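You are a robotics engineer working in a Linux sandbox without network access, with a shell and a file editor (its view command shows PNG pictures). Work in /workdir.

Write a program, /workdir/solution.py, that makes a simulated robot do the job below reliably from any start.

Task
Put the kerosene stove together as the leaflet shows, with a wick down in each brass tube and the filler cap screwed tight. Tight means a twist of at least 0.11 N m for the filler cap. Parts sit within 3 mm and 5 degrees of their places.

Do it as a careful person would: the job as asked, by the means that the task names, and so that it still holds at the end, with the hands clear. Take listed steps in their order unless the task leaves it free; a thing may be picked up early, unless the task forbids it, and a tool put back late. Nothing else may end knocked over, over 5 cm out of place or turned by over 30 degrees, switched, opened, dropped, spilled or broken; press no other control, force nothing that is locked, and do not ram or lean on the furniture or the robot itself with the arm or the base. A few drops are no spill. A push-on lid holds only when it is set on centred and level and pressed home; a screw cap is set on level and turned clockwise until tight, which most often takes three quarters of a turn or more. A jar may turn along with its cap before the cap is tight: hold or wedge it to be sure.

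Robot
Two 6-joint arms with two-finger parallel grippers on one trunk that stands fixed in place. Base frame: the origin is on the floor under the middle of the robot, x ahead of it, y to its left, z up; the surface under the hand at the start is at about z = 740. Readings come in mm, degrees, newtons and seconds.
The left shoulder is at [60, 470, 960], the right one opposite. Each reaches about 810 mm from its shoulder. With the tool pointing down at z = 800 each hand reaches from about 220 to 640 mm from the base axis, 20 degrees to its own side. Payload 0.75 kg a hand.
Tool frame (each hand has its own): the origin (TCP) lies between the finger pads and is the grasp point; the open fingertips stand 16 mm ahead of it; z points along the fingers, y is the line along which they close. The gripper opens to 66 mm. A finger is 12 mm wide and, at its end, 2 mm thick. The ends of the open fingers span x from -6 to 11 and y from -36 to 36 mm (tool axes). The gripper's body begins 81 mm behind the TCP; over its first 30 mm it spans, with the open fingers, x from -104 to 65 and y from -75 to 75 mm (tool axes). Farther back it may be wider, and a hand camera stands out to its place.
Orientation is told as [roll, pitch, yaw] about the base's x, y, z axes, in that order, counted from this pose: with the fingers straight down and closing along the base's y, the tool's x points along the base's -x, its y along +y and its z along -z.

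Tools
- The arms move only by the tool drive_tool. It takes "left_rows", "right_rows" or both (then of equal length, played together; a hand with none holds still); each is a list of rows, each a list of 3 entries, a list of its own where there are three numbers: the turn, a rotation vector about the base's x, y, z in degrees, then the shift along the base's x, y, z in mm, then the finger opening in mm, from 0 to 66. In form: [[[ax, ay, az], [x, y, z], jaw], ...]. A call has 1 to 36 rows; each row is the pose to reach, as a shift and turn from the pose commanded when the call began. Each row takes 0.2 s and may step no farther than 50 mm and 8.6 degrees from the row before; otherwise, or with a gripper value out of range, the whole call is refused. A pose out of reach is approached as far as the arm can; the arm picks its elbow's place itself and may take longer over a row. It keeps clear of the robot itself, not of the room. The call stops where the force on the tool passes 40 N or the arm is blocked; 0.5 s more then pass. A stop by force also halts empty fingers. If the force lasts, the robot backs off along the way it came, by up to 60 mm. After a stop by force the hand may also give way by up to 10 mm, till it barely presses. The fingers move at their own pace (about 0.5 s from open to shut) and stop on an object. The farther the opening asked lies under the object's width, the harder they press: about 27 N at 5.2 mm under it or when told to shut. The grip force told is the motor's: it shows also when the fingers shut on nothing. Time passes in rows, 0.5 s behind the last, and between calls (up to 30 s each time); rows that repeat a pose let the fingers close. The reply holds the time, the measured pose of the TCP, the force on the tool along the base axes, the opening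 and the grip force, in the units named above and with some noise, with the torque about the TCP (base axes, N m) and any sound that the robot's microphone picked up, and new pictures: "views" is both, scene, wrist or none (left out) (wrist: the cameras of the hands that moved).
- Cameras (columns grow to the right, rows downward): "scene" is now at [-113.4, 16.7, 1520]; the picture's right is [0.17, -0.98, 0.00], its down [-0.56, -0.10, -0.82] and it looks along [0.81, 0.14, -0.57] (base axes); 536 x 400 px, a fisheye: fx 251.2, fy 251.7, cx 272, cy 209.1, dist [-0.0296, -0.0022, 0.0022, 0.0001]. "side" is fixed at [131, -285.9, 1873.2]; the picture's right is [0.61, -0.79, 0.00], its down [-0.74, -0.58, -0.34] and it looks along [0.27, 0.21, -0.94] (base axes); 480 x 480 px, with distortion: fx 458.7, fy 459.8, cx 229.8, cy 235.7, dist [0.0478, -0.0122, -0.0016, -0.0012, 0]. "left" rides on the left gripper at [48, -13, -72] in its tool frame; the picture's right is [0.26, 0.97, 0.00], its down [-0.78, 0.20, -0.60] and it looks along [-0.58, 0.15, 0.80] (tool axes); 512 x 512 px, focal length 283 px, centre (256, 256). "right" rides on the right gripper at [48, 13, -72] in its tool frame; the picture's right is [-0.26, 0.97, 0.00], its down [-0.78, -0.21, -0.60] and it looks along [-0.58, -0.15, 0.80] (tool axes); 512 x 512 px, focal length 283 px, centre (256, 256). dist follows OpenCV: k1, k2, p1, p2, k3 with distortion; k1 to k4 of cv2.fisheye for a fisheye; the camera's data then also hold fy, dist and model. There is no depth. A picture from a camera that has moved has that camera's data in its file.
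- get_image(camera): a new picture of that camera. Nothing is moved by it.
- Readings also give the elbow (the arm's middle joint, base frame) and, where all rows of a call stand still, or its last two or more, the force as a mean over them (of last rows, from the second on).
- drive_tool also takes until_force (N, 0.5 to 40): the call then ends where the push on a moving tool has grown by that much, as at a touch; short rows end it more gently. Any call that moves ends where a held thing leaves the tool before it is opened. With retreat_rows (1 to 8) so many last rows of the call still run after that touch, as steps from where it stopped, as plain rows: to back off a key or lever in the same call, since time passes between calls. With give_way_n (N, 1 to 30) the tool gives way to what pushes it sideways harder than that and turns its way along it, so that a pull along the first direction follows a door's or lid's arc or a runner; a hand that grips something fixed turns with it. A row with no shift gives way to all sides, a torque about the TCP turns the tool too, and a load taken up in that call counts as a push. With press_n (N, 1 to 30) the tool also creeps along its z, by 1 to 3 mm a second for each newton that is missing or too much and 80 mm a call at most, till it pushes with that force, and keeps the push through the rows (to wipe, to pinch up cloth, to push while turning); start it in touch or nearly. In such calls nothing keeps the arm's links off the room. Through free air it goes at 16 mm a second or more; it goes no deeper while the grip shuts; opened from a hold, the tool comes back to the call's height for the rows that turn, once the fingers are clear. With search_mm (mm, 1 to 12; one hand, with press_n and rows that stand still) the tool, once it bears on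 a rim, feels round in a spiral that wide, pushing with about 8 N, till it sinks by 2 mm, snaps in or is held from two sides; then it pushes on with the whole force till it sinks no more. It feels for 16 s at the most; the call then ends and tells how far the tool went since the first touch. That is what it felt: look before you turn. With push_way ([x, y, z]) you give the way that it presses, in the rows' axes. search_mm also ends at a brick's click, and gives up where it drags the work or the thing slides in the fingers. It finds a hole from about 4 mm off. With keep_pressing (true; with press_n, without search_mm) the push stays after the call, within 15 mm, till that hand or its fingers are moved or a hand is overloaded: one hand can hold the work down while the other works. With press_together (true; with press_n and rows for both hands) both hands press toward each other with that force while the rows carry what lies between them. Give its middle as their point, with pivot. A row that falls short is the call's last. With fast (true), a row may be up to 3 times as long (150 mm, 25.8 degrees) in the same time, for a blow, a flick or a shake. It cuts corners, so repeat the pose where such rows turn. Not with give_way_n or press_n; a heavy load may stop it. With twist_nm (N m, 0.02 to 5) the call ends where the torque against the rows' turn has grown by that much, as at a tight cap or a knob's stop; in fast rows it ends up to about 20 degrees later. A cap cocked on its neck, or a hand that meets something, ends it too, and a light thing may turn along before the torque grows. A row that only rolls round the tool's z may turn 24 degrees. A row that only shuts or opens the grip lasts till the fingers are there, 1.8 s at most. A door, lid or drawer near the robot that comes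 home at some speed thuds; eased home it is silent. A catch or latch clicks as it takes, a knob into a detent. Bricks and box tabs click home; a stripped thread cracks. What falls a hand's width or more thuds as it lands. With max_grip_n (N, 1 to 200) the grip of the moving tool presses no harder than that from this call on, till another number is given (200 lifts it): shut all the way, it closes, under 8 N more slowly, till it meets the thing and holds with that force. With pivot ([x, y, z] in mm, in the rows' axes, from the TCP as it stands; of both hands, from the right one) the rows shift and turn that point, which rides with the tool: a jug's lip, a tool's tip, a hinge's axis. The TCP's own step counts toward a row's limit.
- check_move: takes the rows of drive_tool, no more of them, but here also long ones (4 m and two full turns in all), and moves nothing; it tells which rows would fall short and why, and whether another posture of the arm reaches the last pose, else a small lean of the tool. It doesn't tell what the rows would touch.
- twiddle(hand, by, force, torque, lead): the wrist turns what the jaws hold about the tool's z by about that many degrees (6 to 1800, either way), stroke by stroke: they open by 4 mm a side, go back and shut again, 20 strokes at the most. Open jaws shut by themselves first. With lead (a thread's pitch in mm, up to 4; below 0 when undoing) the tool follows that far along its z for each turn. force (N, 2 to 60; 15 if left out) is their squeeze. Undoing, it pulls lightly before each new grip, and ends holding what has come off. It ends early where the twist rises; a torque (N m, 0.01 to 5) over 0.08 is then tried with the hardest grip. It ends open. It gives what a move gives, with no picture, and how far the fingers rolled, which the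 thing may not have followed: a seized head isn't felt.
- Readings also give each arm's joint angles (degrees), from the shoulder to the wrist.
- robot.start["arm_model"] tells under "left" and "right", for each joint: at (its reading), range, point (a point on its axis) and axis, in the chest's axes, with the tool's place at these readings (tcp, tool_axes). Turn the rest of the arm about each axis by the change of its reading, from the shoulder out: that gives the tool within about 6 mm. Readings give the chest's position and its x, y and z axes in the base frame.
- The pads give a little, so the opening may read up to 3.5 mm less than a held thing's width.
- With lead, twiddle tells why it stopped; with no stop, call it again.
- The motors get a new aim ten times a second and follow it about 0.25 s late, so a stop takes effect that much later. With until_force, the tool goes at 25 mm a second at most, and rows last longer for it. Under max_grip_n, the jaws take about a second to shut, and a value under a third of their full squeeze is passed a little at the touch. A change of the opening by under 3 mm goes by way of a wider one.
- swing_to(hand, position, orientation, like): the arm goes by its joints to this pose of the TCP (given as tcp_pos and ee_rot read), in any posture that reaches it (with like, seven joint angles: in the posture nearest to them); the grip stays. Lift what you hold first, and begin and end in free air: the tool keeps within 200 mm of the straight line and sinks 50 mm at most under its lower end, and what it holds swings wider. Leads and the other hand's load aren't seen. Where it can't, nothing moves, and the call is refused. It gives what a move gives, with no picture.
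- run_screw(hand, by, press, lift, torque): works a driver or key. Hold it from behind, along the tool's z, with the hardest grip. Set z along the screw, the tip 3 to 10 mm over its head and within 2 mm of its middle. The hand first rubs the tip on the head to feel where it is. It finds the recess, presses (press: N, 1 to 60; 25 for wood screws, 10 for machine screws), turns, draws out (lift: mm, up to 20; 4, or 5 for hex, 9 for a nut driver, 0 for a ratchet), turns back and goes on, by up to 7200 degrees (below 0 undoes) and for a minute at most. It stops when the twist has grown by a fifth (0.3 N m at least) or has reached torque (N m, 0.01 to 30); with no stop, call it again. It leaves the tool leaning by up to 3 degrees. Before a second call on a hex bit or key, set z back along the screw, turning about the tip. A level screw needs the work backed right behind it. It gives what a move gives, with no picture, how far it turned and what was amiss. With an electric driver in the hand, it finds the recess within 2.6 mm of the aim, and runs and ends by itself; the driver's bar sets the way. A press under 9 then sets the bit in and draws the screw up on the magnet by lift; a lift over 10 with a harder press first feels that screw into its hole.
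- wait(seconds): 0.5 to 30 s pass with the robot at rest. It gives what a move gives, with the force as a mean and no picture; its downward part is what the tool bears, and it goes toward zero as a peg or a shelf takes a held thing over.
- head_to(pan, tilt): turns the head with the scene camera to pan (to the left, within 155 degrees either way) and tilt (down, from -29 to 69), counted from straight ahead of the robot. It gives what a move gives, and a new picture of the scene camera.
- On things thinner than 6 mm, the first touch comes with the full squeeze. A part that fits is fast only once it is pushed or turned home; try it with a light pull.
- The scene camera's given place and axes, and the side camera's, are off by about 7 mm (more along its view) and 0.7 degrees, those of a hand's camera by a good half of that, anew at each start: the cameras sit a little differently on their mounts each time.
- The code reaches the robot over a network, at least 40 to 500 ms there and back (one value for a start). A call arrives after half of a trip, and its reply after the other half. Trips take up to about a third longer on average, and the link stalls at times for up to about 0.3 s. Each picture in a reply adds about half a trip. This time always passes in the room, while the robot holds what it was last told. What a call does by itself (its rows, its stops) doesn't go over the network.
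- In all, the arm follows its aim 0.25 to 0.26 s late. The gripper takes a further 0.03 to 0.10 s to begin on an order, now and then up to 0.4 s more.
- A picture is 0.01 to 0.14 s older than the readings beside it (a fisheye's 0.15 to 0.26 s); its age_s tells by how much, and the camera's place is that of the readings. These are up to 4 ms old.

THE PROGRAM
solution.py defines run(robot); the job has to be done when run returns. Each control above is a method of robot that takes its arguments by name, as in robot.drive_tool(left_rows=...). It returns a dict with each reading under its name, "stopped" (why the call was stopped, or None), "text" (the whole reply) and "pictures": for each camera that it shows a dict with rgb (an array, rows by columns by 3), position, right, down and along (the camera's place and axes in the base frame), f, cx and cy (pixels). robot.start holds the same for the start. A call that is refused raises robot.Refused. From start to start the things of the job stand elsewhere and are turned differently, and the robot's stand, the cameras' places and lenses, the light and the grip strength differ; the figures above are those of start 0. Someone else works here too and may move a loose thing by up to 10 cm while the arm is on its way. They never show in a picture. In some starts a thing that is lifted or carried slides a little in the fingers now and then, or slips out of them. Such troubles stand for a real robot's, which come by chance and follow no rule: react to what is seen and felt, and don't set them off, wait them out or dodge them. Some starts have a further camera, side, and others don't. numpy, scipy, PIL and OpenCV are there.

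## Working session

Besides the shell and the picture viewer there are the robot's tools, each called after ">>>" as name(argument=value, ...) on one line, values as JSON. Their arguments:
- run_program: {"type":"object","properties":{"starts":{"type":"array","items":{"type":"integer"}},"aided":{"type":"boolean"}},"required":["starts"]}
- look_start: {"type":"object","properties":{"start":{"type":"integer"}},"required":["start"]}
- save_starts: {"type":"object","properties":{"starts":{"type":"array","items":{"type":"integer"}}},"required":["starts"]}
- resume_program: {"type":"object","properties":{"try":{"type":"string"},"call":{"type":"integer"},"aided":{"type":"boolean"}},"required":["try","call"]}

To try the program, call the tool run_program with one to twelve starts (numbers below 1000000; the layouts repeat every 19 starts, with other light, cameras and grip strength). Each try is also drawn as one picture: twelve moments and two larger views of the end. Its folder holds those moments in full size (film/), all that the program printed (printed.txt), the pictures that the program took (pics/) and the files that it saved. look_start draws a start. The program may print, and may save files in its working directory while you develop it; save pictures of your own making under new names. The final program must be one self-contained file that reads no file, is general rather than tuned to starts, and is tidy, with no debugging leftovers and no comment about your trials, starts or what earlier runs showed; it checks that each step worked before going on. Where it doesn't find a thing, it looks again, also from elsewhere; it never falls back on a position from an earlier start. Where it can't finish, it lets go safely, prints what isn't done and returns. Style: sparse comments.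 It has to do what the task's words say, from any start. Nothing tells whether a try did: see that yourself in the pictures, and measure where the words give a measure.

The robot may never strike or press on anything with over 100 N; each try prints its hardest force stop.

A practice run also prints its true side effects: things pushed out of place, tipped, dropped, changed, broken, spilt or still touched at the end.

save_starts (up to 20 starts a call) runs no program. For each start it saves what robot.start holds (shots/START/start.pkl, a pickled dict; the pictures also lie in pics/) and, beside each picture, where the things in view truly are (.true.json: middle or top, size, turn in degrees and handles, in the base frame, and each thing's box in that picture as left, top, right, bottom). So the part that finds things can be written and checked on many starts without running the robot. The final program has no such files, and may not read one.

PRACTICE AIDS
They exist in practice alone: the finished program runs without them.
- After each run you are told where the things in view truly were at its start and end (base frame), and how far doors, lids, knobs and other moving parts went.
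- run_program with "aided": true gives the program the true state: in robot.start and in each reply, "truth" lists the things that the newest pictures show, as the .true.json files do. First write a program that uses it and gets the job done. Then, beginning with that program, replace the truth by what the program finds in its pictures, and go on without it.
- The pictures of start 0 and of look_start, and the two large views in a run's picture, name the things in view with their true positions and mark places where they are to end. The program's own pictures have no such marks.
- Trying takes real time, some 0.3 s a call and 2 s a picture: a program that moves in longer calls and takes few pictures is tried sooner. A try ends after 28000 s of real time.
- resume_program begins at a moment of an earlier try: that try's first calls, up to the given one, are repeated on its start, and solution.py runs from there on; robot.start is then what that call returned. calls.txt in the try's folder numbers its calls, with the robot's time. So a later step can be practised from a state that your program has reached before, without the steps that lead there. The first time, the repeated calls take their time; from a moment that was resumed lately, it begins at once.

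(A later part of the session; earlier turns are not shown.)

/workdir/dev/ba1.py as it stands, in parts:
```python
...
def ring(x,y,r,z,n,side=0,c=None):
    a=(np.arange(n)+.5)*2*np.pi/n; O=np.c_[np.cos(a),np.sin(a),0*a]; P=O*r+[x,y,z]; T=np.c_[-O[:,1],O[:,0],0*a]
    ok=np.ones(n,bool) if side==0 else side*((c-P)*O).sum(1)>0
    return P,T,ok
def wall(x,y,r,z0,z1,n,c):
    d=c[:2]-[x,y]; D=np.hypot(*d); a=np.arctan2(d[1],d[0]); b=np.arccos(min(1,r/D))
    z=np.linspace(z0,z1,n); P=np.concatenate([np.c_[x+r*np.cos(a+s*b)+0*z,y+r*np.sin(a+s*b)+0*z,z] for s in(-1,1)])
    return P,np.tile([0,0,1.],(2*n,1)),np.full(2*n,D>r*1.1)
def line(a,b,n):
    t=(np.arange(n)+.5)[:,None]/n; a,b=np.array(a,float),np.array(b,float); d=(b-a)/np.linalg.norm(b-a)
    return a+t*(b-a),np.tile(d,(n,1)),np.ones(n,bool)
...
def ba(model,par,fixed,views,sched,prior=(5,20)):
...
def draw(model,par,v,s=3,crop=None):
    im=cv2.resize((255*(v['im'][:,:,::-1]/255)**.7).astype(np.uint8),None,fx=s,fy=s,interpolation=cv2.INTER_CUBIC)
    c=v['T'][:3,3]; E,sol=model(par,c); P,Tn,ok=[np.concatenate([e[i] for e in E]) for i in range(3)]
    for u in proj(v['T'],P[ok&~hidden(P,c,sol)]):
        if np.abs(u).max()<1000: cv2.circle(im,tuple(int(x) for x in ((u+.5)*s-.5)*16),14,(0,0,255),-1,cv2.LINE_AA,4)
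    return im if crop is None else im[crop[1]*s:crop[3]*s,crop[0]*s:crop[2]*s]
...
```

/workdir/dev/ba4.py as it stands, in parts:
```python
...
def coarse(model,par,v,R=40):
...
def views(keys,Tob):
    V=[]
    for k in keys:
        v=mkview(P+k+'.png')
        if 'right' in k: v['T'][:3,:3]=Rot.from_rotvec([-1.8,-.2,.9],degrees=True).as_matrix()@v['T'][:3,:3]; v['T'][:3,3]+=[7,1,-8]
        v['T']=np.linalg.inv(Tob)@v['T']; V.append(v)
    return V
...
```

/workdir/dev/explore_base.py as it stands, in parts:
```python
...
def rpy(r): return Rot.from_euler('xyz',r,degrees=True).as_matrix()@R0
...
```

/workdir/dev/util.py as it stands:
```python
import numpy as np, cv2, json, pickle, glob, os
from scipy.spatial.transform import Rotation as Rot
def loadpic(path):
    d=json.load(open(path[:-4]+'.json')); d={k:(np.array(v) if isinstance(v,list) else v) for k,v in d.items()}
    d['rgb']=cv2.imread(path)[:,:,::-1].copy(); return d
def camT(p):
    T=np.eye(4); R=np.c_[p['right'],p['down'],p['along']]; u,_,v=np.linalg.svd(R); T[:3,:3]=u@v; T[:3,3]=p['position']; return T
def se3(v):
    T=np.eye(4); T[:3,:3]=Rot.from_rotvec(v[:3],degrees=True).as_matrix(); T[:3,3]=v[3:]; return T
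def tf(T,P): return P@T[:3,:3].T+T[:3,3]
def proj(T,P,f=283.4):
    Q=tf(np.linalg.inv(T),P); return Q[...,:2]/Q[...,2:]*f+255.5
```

View /workdir/tmp/m.png

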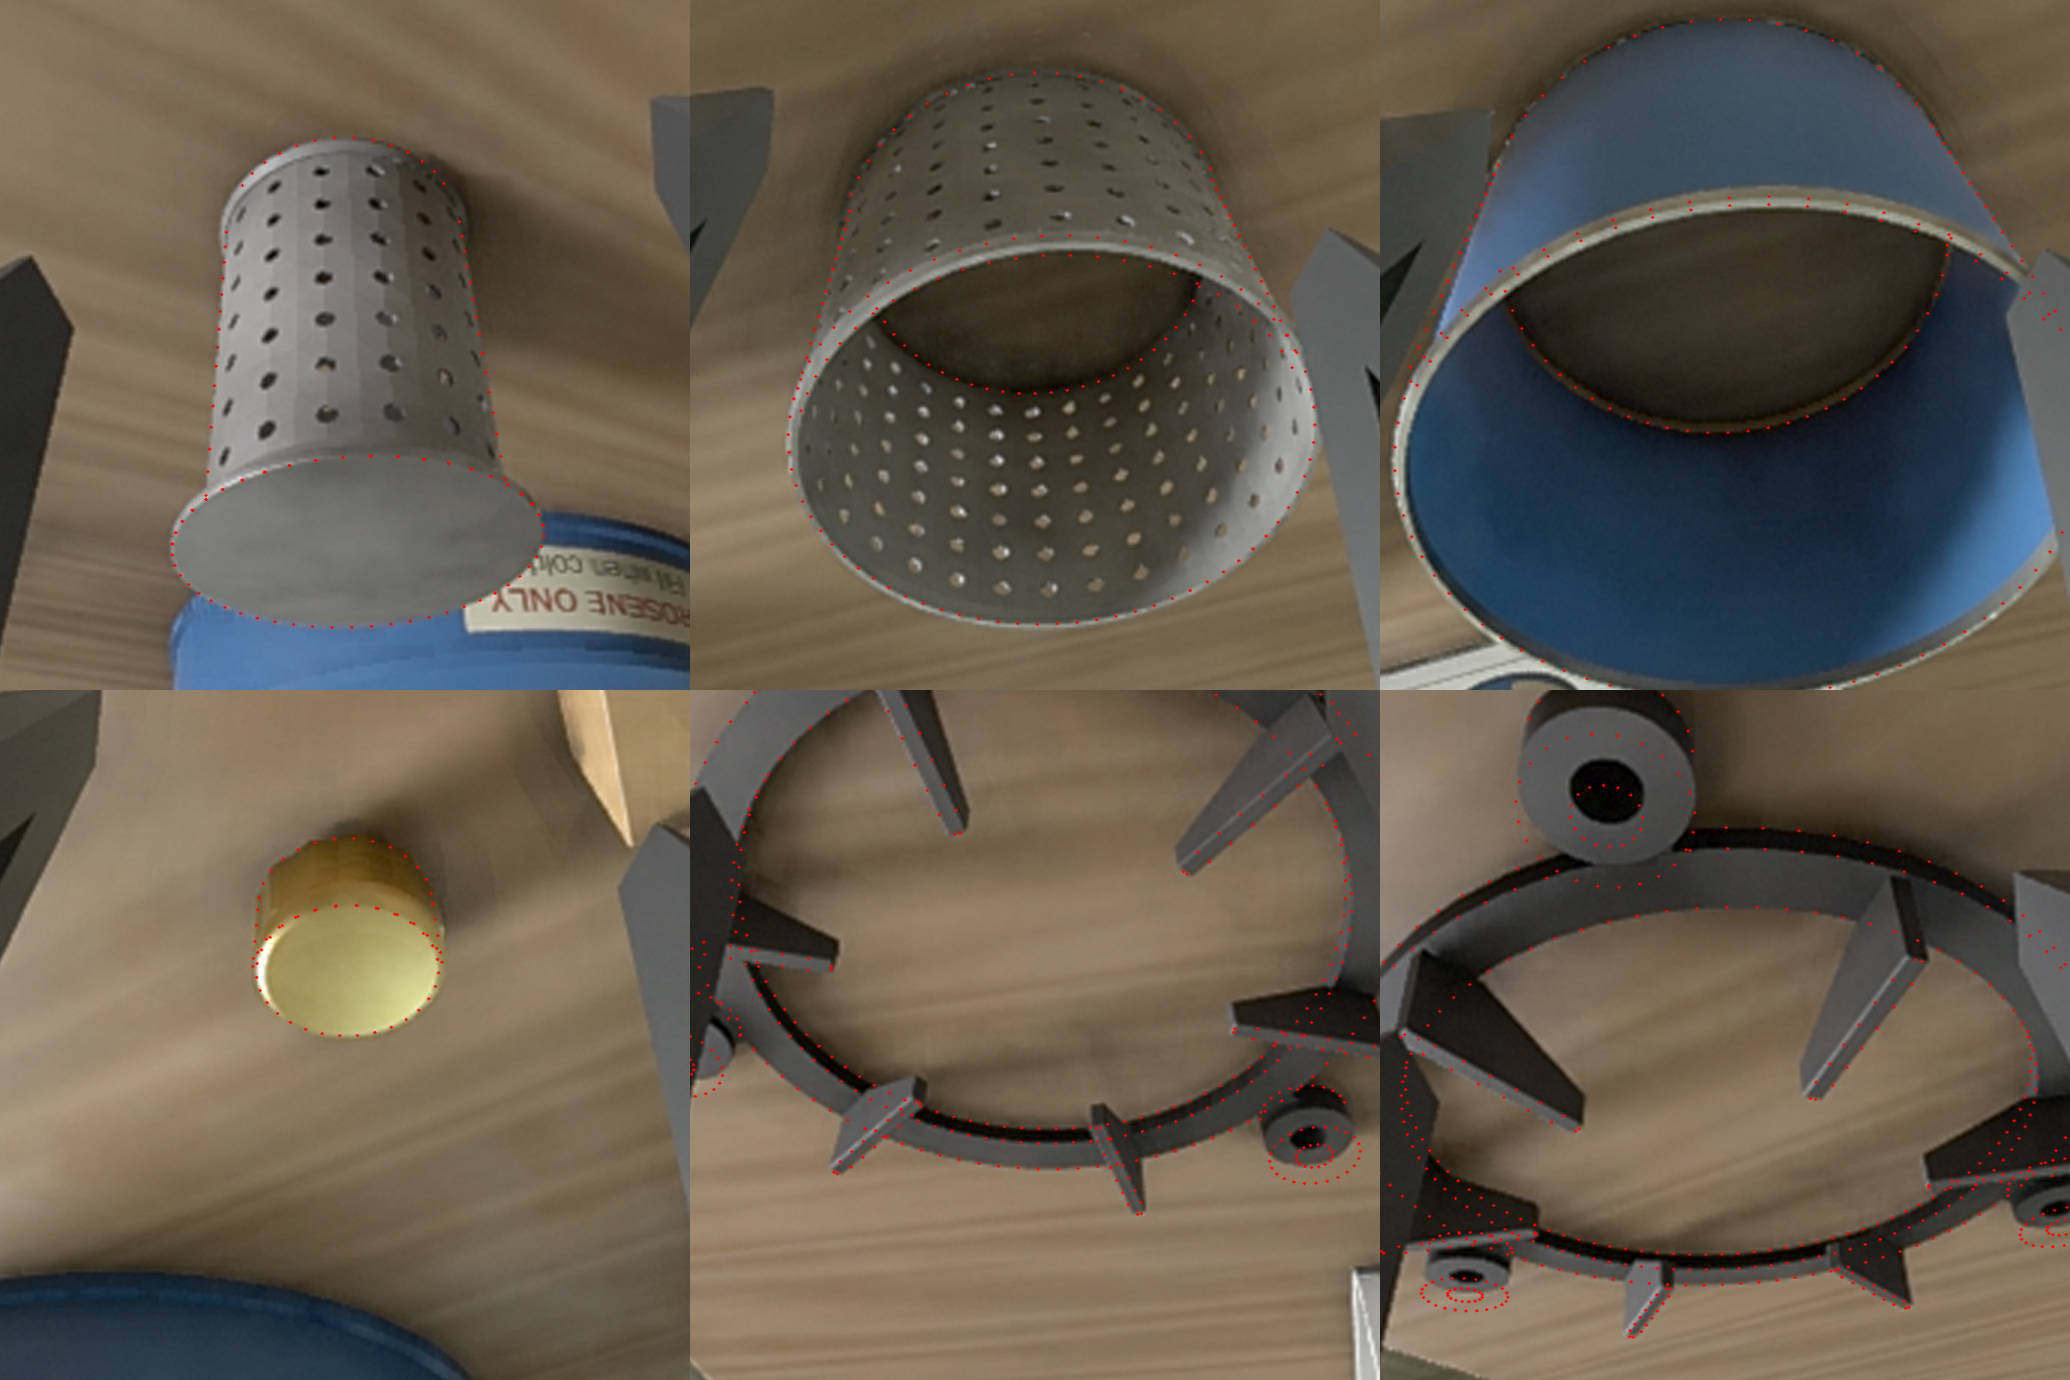

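```bash
cd /workdir/dev; export OMP_NUM_THREADS=1 OPENBLAS_NUM_THREADS=1; cat > ba5.py <<'E'
from ba4 import *
def bead(R,z,rho,n,c):
    P,T,ok=ring(0,0,R,z,n); v=c-P; N=np.cross(T,v); N/=np.linalg.norm(N,axis=1,keepdims=True)
    return P+rho*N,T,ok
def tube(p,c):
    H=p['H'];b=p['b'];R=p['R']
    e=bead(R-b,b,b,60,c); e=(e[0],e[1],ring(0,0,R,0,60,1,c)[2]); f=bead(R-b,b,-b,60,c); f=(f[0],f[1],ring(0,0,R,0,60,-1,c)[2])
    return [bead(R-b,H-b,b,70,c),bead(R-b,H-b,-b,70,c),wall(0,0,p['r'],5,H-6,16,c),e],[(0,0,p['r']-1.5,0,H-3,0)]
def block(p,c):
    E=[];sol=[(0,0,1,0,1,1)]
    for x in(-p['dx'],0,p['dx']):
        for y in(-p['dy'],p['dy']):
            E+=[wall(x,y,p['r'],30,58,10,c),ring(x,y,p['rt'],62,10,-1,c),ring(x,y,p['r'],26,10,1,c)]; sol.append((x,y,p['r'],26,60,1))
    C=[(-54,-37),(54,-37),(54,37),(-54,37)]
    for a,b in zip(C,C[1:]+C[:1]):
        E.append(line((*a,26),(*b,26),20)); n=np.array([b[1]-a[1],a[0]-b[0]]); l=line((*a,0),(*b,0),20); E.append((l[0],l[1],l[2]&(n@(c[:2]-a)>0)))
    return E,sol
out=[]
for name,model,par,fixed,keys,Tob in [
 ('narrow',narrow,dict(z1=71,r=23.7,r0=24.5),['z1'],['005_right','013_right','015_right','045_right','048_right'],se3([0,0,0,306,-282,740])),
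 ('wide',tube,dict(H=76,R=48,b=1.2,r=47),['H','R'],['051_left','054_left','056_left'],se3([0,0,0,571,276,740])),
 ('shield',tube,dict(H=92,R=63,b=1.5,r=62),['H','R'],['058_left','061_left','063_left'],se3([0,0,0,520,105,740])),
 ('block',block,dict(dx=36,dy=20,r=4.8,rt=4),[],['065_left','068_left','070_left','072_left','075_left'],se3([0,0,-100,303,130,740])),
 ('support',support,dict(Ro=78,Ri=67,h=5,re=11,he=9,rh=4.5,f0=42,f1=76.5,ft=1.5),[],['031_right','034_right','036_right','038_right','041_right','043_right'],se3([0,0,66-90,483,-401,740])@se3([0,0,0,12.5,0,0]))]:
    print(name); V=views(keys,Tob)
    for v in V: coarse(model,par,v)
    ba(model,par,list(par),V,[5,4,3,2,2]); ba(model,par,fixed,V,[2,2,2,1.5,1.5,1.5,1.5,1.5])
    v=V[{'narrow':4,'support':4}.get(name,1)]; u=proj(v['T'],np.array([0,0,20.])).astype(int)
    if name=='support': u[1]-=70
    out.append(draw(model,par,v,3,(u[0]-115,u[1]-100,u[0]+115,u[1]+130)))
out.append(cv2.resize(cv2.imread(P+'079_left.png')[130:268,374:512],(690,690),interpolation=cv2.INTER_CUBIC))
cv2.imwrite('/workdir/tmp/m.png',np.vstack([np.hstack(out[:3]),np.hstack(out[3:])]))
E
time python3 ba5.py
```

```text
narrow
[-2 13] 15 [2 4] 0 [9 0] -5 [-8  6] 5 [-14   5] 5 med [0.5, 0.41, 0.48, 0.38, 0.42]
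{'z1': 71.0, 'r': 23.7, 'r0': 24.5}
med [0.32, 0.34, 0.38, 0.22, 0.2]
{'z1': 71.0, 'r': 23.73, 'r0': 23.59}
wide
[ 6 -2] 0 [ 8 13] 5 [ 5 -2] 0 med [0.84, 0.9, 0.91]
{'H': 76.0, 'R': 48.0, 'b': 1.2, 'r': 47.0}
med [0.38, 0.61, 0.36]
{'H': 76.0, 'R': 48.0, 'b': 0.73, 'r': 47.56}
shield
[1 4] 5 [2 7] 5 [2 5] 5 med [0.5, 0.45, 0.48]
{'H': 92.0, 'R': 63.0, 'b': 1.5, 'r': 62.0}
med [0.35, 0.48, 0.37]
{'H': 92.0, 'R': 63.0, 'b': 1.32, 'r': 62.82}
block
[ 0 -1] 0 [5 9] 10 [14 36] 15 [ 1 -2] 5 [2 4] 5 med [0.21, 0.88, 0.86, 1.01, 0.48]
{'dx': 36.0, 'dy': 20.0, 'r': 4.8, 'rt': 4.0}
med [0.13, 0.63, 0.38, 0.52, 0.12]
{'dx': 36.04, 'dy': 20.12, 'r': 4.91, 'rt': 3.8}
support
[-1  6] 0 [-2 12] 0 [-4  7] 0 [6 1] 0 [4 7] 10 [-1  4] -5 med [0.18, 0.23, 0.22, 0.3, 0.53, 0.18]
{'Ro': 78.0, 'Ri': 67.0, 'h': 5.0, 're': 11.0, 'he': 9.0, 'rh': 4.5, 'f0': 42.0, 'f1': 76.5, 'ft': 1.5}
med [0.14, 0.12, 0.11, 0.15, 0.33, 0.12]
{'Ro': 78.21, 'Ri': 67.28, 'h': 4.71, 're': 11.35, 'he': 7.82, 'rh': 4.65, 'f0': 41.99, 'f1': 76.77, 'ft': 1.61}
real	0m24.101s
user	0m20.922s
sys	0m3.150s
```

View /workdir/tmp/m.png

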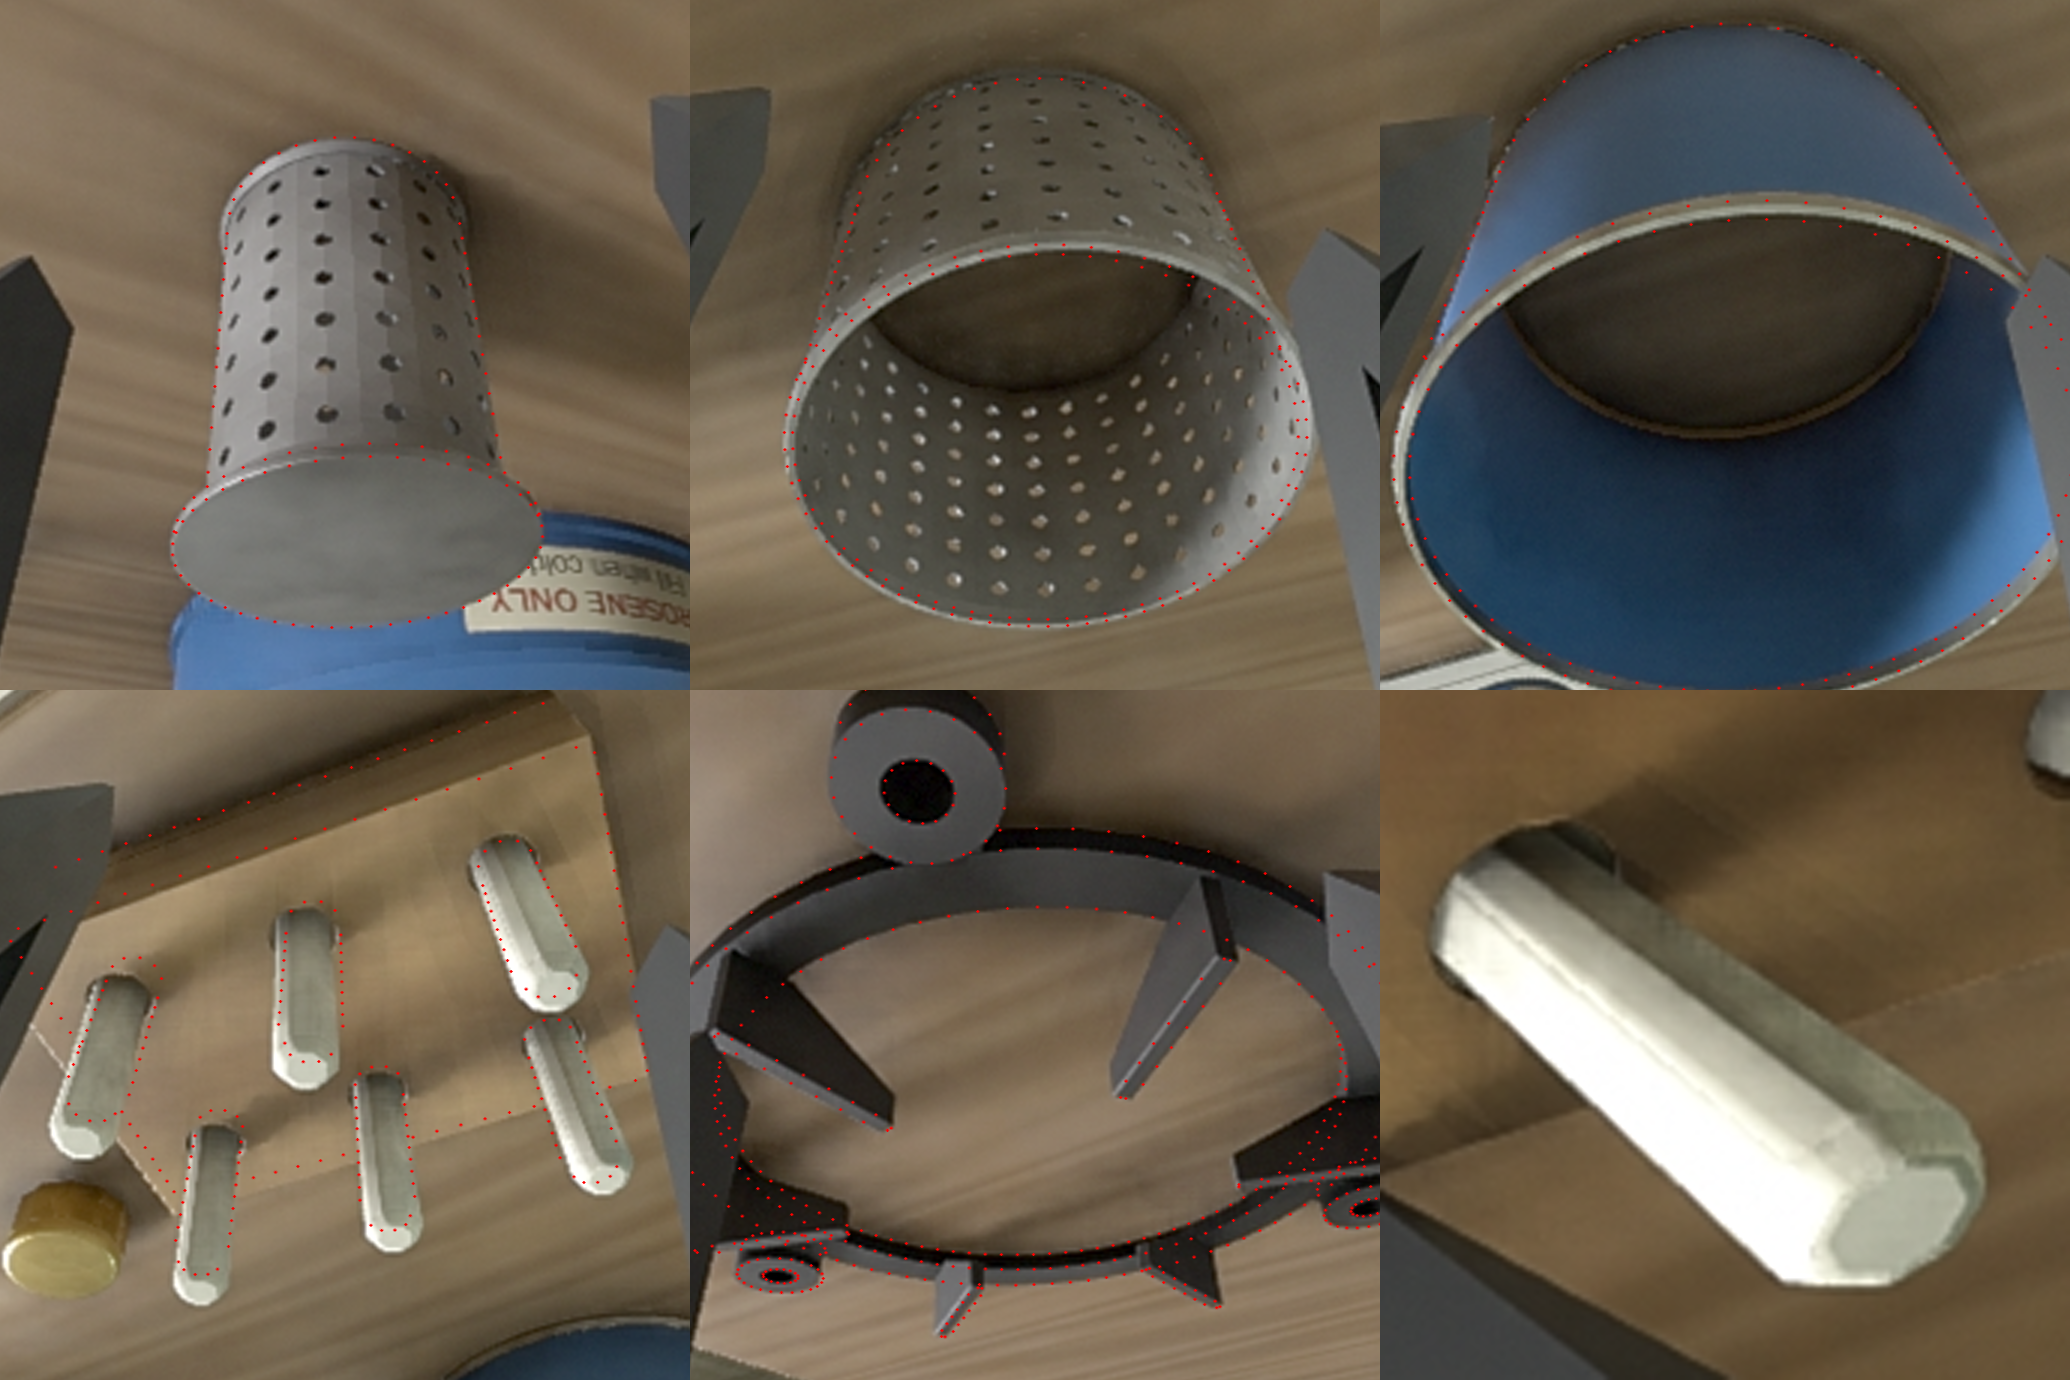

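```bash
cd /workdir/dev; export OMP_NUM_THREADS=1 OPENBLAS_NUM_THREADS=1; python3 - <<'E'
from util import *; from kin import *
np.set_printoptions(precision=2,suppress=True,linewidth=200)
for i in range(0,19,3):
    s=pickle.load(open(f'/workdir/shots/{i}/start.pkl','rb')); L=[]
    for h in('left','right'):
        T=np.eye(4);T[:3,:3]=rpy(s[h+'_ee_rot']);T[:3,3]=s[h+'_tcp_pos']; M=np.linalg.inv(T)@camT(s['pictures'][h]); L+=[M[:3,3],M[:3,2]*100,M[:3,0]*100]
    print(i,*L)
P='/workdir/runs/004_start0/pics/'
ims=[]
for k in('028','031','034'):
    im=cv2.imread(P+k+'_right.png')[150:290,110:410]; im=(255*(im/255.)**.6).astype(np.uint8); im=cv2.resize(im,None,fx=4,fy=4,interpolation=cv2.INTER_CUBIC); ims.append(im)
cv2.imwrite('/workdir/tmp/m.png',np.vstack(ims))
E
```

```text
0 [ 48.27 -12.7  -72.35] [-57.72  15.29  80.22] [25.74 96.63  0.1 ] [ 48.14  12.59 -72.27] [-57.7  -15.19  80.25] [-25.43  96.71   0.01]
3 [ 48.34 -12.87 -72.68] [-57.68  15.41  80.22] [25.62 96.66 -0.14] [ 48.83  12.8  -72.51] [-57.65 -15.14  80.29] [-25.47  96.7   -0.05]
6 [ 48.37 -12.63 -72.64] [-57.76  15.15  80.22] [25.47 96.7   0.07] [ 48.76  12.71 -72.36] [-57.73 -15.26  80.21] [-25.67  96.65  -0.09]
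9 [ 48.74 -13.03 -72.42] [-57.75  15.32  80.19] [25.6  96.67 -0.03] [ 47.74  12.56 -72.39] [-57.85 -15.27  80.12] [-25.59  96.67  -0.05]
12 [ 48.2  -12.77 -72.61] [-57.87  15.26  80.12] [25.56 96.68  0.05] [ 48.66  12.82 -72.28] [-57.8  -15.27  80.16] [-25.64  96.66  -0.08]
15 [ 48.41 -12.67 -73.21] [-57.68  15.24  80.25] [25.62 96.66  0.06] [ 48.44  12.11 -72.33] [-57.77 -15.26  80.18] [-25.56  96.68  -0.02]
18 [ 48.56 -12.85 -72.42] [-57.62  15.32  80.28] [25.67 96.65 -0.02] [ 48.57  12.63 -72.44] [-57.69 -15.23  80.25] [-25.49  96.7    0.02]
```

View /workdir/tmp/m.png

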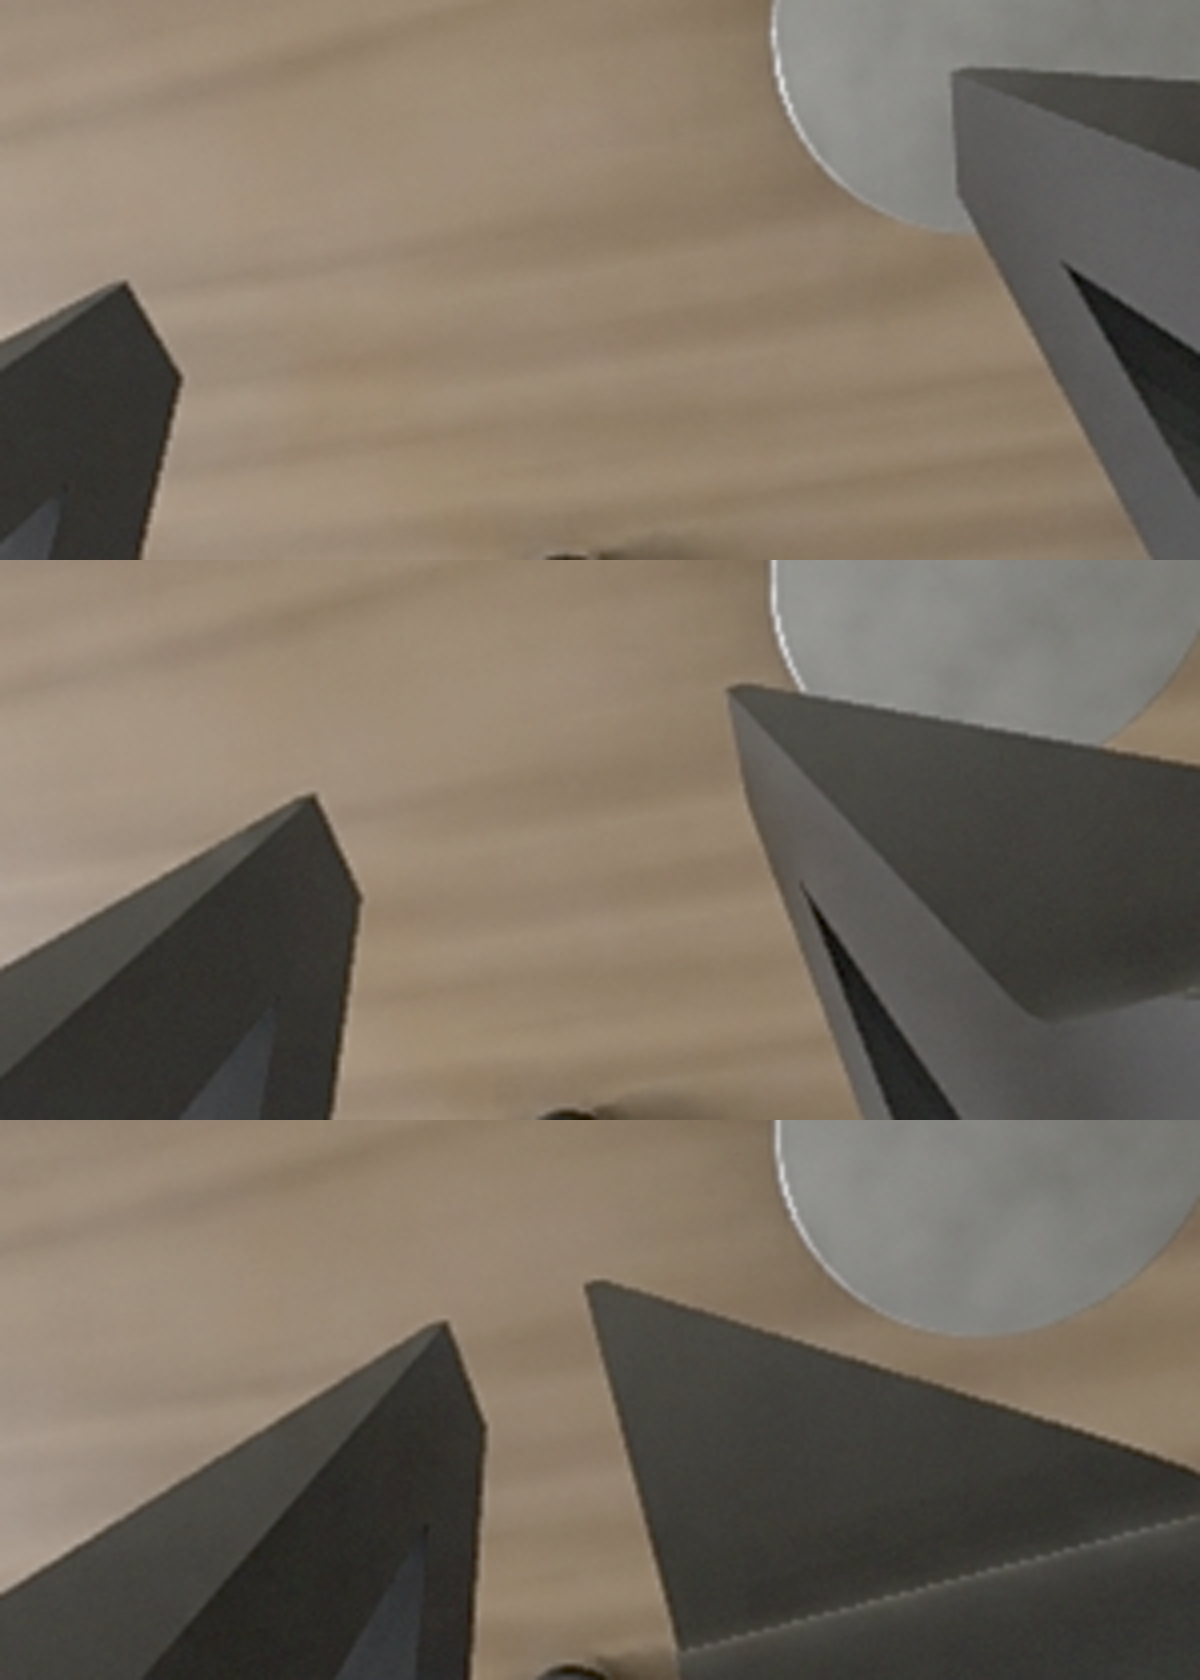

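```bash
cd /workdir/dev; export OMP_NUM_THREADS=1 OPENBLAS_NUM_THREADS=1; cat > ba6.py <<'E'
from ba1 import *
import ba4
np.set_printoptions(precision=2,suppress=True,linewidth=200)
def mount(h):
    s=1 if h=='right' else -1
    al=np.array([-.5773,-s*.1526,.8021]); r=np.array([-s*.2556,.9668,0]); r-=al*(r@al); r/=np.linalg.norm(r); al/=np.linalg.norm(al)
    T=np.eye(4);T[:3,:3]=np.c_[r,np.cross(al,r),al];T[:3,3]=[48.4,s*12.7,-72.45];return T
def px(X,Y): return np.array([110+X/4-.375,150+Y/4-.375])
obs={'A':[(65.8,-1,126,282),(65.8,1,951,72),(33.2,-1,315,794-560),(33.2,1,728,689-560),(11.1,-1,446,1321-1120),(11.1,1,584,1284-1120)],
'B':[(65.8,-1,182,379),(65.8,1,958,194),(33.2,-1,361,897-560),(33.2,1,748,800-560),(11.1,-1,486,1427-1120)],
'H':[(65.8,-1,62,487),(65.8,1,1062,261),(33.2,-1,275,1000-560),(33.2,1,800,882-560),(11.1,-1,427,1523-1120)],
'C':[(33.2,1,1040,1018-560),(11.1,1,682,1651-1120)]}
def res(x):
    T=mount('right')@se3([0,0,0,0,0,0]); T[1,3]+=x[0]; T=T@se3([0,x[13],x[14],0,0,0]); r=[x[13:15]*.5]
    for i,k in enumerate(obs):
        a=x[1+3*i:4+3*i]
        for o,s,X,Y in obs[k]: r.append(proj(T,np.array([a[0],s*(o/2+a[1]),a[2]]))-px(X,Y))
    r.append([x[11]*3])
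    return np.concatenate(r)
o=least_squares(res,[0,6,0,16,-6,0,16,0,0,0,20,0,-40,0,0]); print(o.x,np.abs(o.fun).max())
E
python3 ba6.py
```

```text
[ -4.25  11.91   0.04   9.18   1.14   0.41  10.54   7.     1.32 -10.84  24.56   1.86 -46.92   3.89   0.85] 5.593843923014774
```

```bash
cd /workdir; ls; ls dev runs; cat dev/explore_base.py; cat dev/kin.py; cat dev/util.py
```

```text
dev
pics
runs
shots
solution.py
start0
tmp
dev:
ba0.py
ba1.py
ba2.py
ba3.py
ba4.py
ba5.py
ba6.py
explore_base.py
fr.py
hough.py
kin.py
kin0.py
mont.py
util.py

runs:
002_start16
003_start0
004_start0
005_start0
006_start0
import numpy as np, pickle, os, time
from scipy.spatial.transform import Rotation as Rot
R0=np.diag([-1.,1,-1])
def rpy(r): return Rot.from_euler('xyz',r,degrees=True).as_matrix()@R0
CAMP={'left':np.array([48.,-13,-72]),'right':np.array([48.,13,-72])}
CAMA={'left':np.array([-0.58,0.15,0.80]),'right':np.array([-0.58,-0.15,0.80])}
class B:
    def __init__(s,robot):
        s.r=robot; s.last=robot.start; s.log=[]; s.jaw={'left':66,'right':66}
    def call(s,name,**k):
        t=time.time()
        o=getattr(s.r,name)(**k)
        if 'left_tcp_pos' in o: s.last=o
        s.log.append((name,k,o))
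        if o.get('stopped'): print('STOP',name,o['stopped'])
        return o
    def pose(s,h): return rpy(s.last[h+'_ee_rot']),np.array(s.last[h+'_tcp_pos'])
    def go(s,h,p,R,jaw=None,step=35,views=None,hold=1,**k):
        if jaw is not None: s.jaw[h]=jaw
        Rc,pc=s.pose(h)
        d=np.array(p)-pc; w=Rot.from_matrix(R@Rc.T).as_rotvec(degrees=True)
        n=int(max(1,np.ceil(np.linalg.norm(d)/step),np.ceil(np.linalg.norm(w)/7)))
        rows=[[(w*i/n).tolist(),(d*i/n).tolist(),s.jaw[h]] for i in range(1,n+1)]
        rows+=[rows[-1]]*hold
        if views: k['views']=views
        return s.call('drive_tool',**{h+'_rows':rows},**k)
    def look(s,h,tgt,dist,r,off=(0,0,0)):
        R=rpy(r); cam=np.array(tgt)-R@CAMA[h]*dist+np.array(off)
        p=cam-R@CAMP[h]
        s.go(h,p,R)
        o=s.call('get_image',camera=h)
        print(len(s.log),h,'want',p.round(1),r,'got',s.last[h+'_tcp_pos'],s.last[h+'_ee_rot'],s.last[h+'_force'])
    def save(s): pickle.dump((s.r.start,s.log),open('log.pkl','wb'))
import numpy as np
from scipy.spatial.transform import Rotation as Rot
R0=np.diag([-1.,1,-1])
def rpy(r): return Rot.from_euler('xyz',r,degrees=True).as_matrix()@R0
E=lambda ax,d:Rot.from_euler(ax,d,degrees=True).as_matrix()
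TL=np.array([[0,0,1],[0,1,0],[-1,0,0.]])
def fk(h,q):
    s=1 if h=='right' else -1
    R=E('z',s*q[0])@E('y',q[1]); p=np.array([60,-s*470,960.])+R@[59.55,0,300]
    R=R@E('y',q[2]-90); p=p+R@[300,0,0]
    R=R@E('x',s*q[3])@E('y',q[4])@E('x',s*q[5]); p=p+R@[199.7,0,0]
    return R@TL,p
def jac(h,q):
    R,p=fk(h,q);J=[]
    for i in range(6):
        d=np.array(q,float);d[i]+=1e-3;R2,p2=fk(h,d);J.append(np.r_[p2-p,Rot.from_matrix(R2@R.T).as_rotvec(degrees=True)]/1e-3)
    return np.array(J).T
def ik(h,R,p,q):
    q=np.array(q,float)
    for i in range(8):
        R1,p1=fk(h,q); q+=np.linalg.solve(jac(h,q),np.r_[p-p1,Rot.from_matrix(R@R1.T).as_rotvec(degrees=True)])
    return q
def q6(o,h): return np.delete(np.array(o[h+'_joint angles']),2)
import numpy as np, cv2, json, pickle, glob, os
from scipy.spatial.transform import Rotation as Rot
def loadpic(path):
    d=json.load(open(path[:-4]+'.json')); d={k:(np.array(v) if isinstance(v,list) else v) for k,v in d.items()}
    d['rgb']=cv2.imread(path)[:,:,::-1].copy(); return d
def camT(p):
    T=np.eye(4); R=np.c_[p['right'],p['down'],p['along']]; u,_,v=np.linalg.svd(R); T[:3,:3]=u@v; T[:3,3]=p['position']; return T
def se3(v):
    T=np.eye(4); T[:3,:3]=Rot.from_rotvec(v[:3],degrees=True).as_matrix(); T[:3,3]=v[3:]; return T
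def tf(T,P): return P@T[:3,:3].T+T[:3,3]
def proj(T,P,f=283.4):
    Q=tf(np.linalg.inv(T),P); return Q[...,:2]/Q[...,2:]*f+255.5
```

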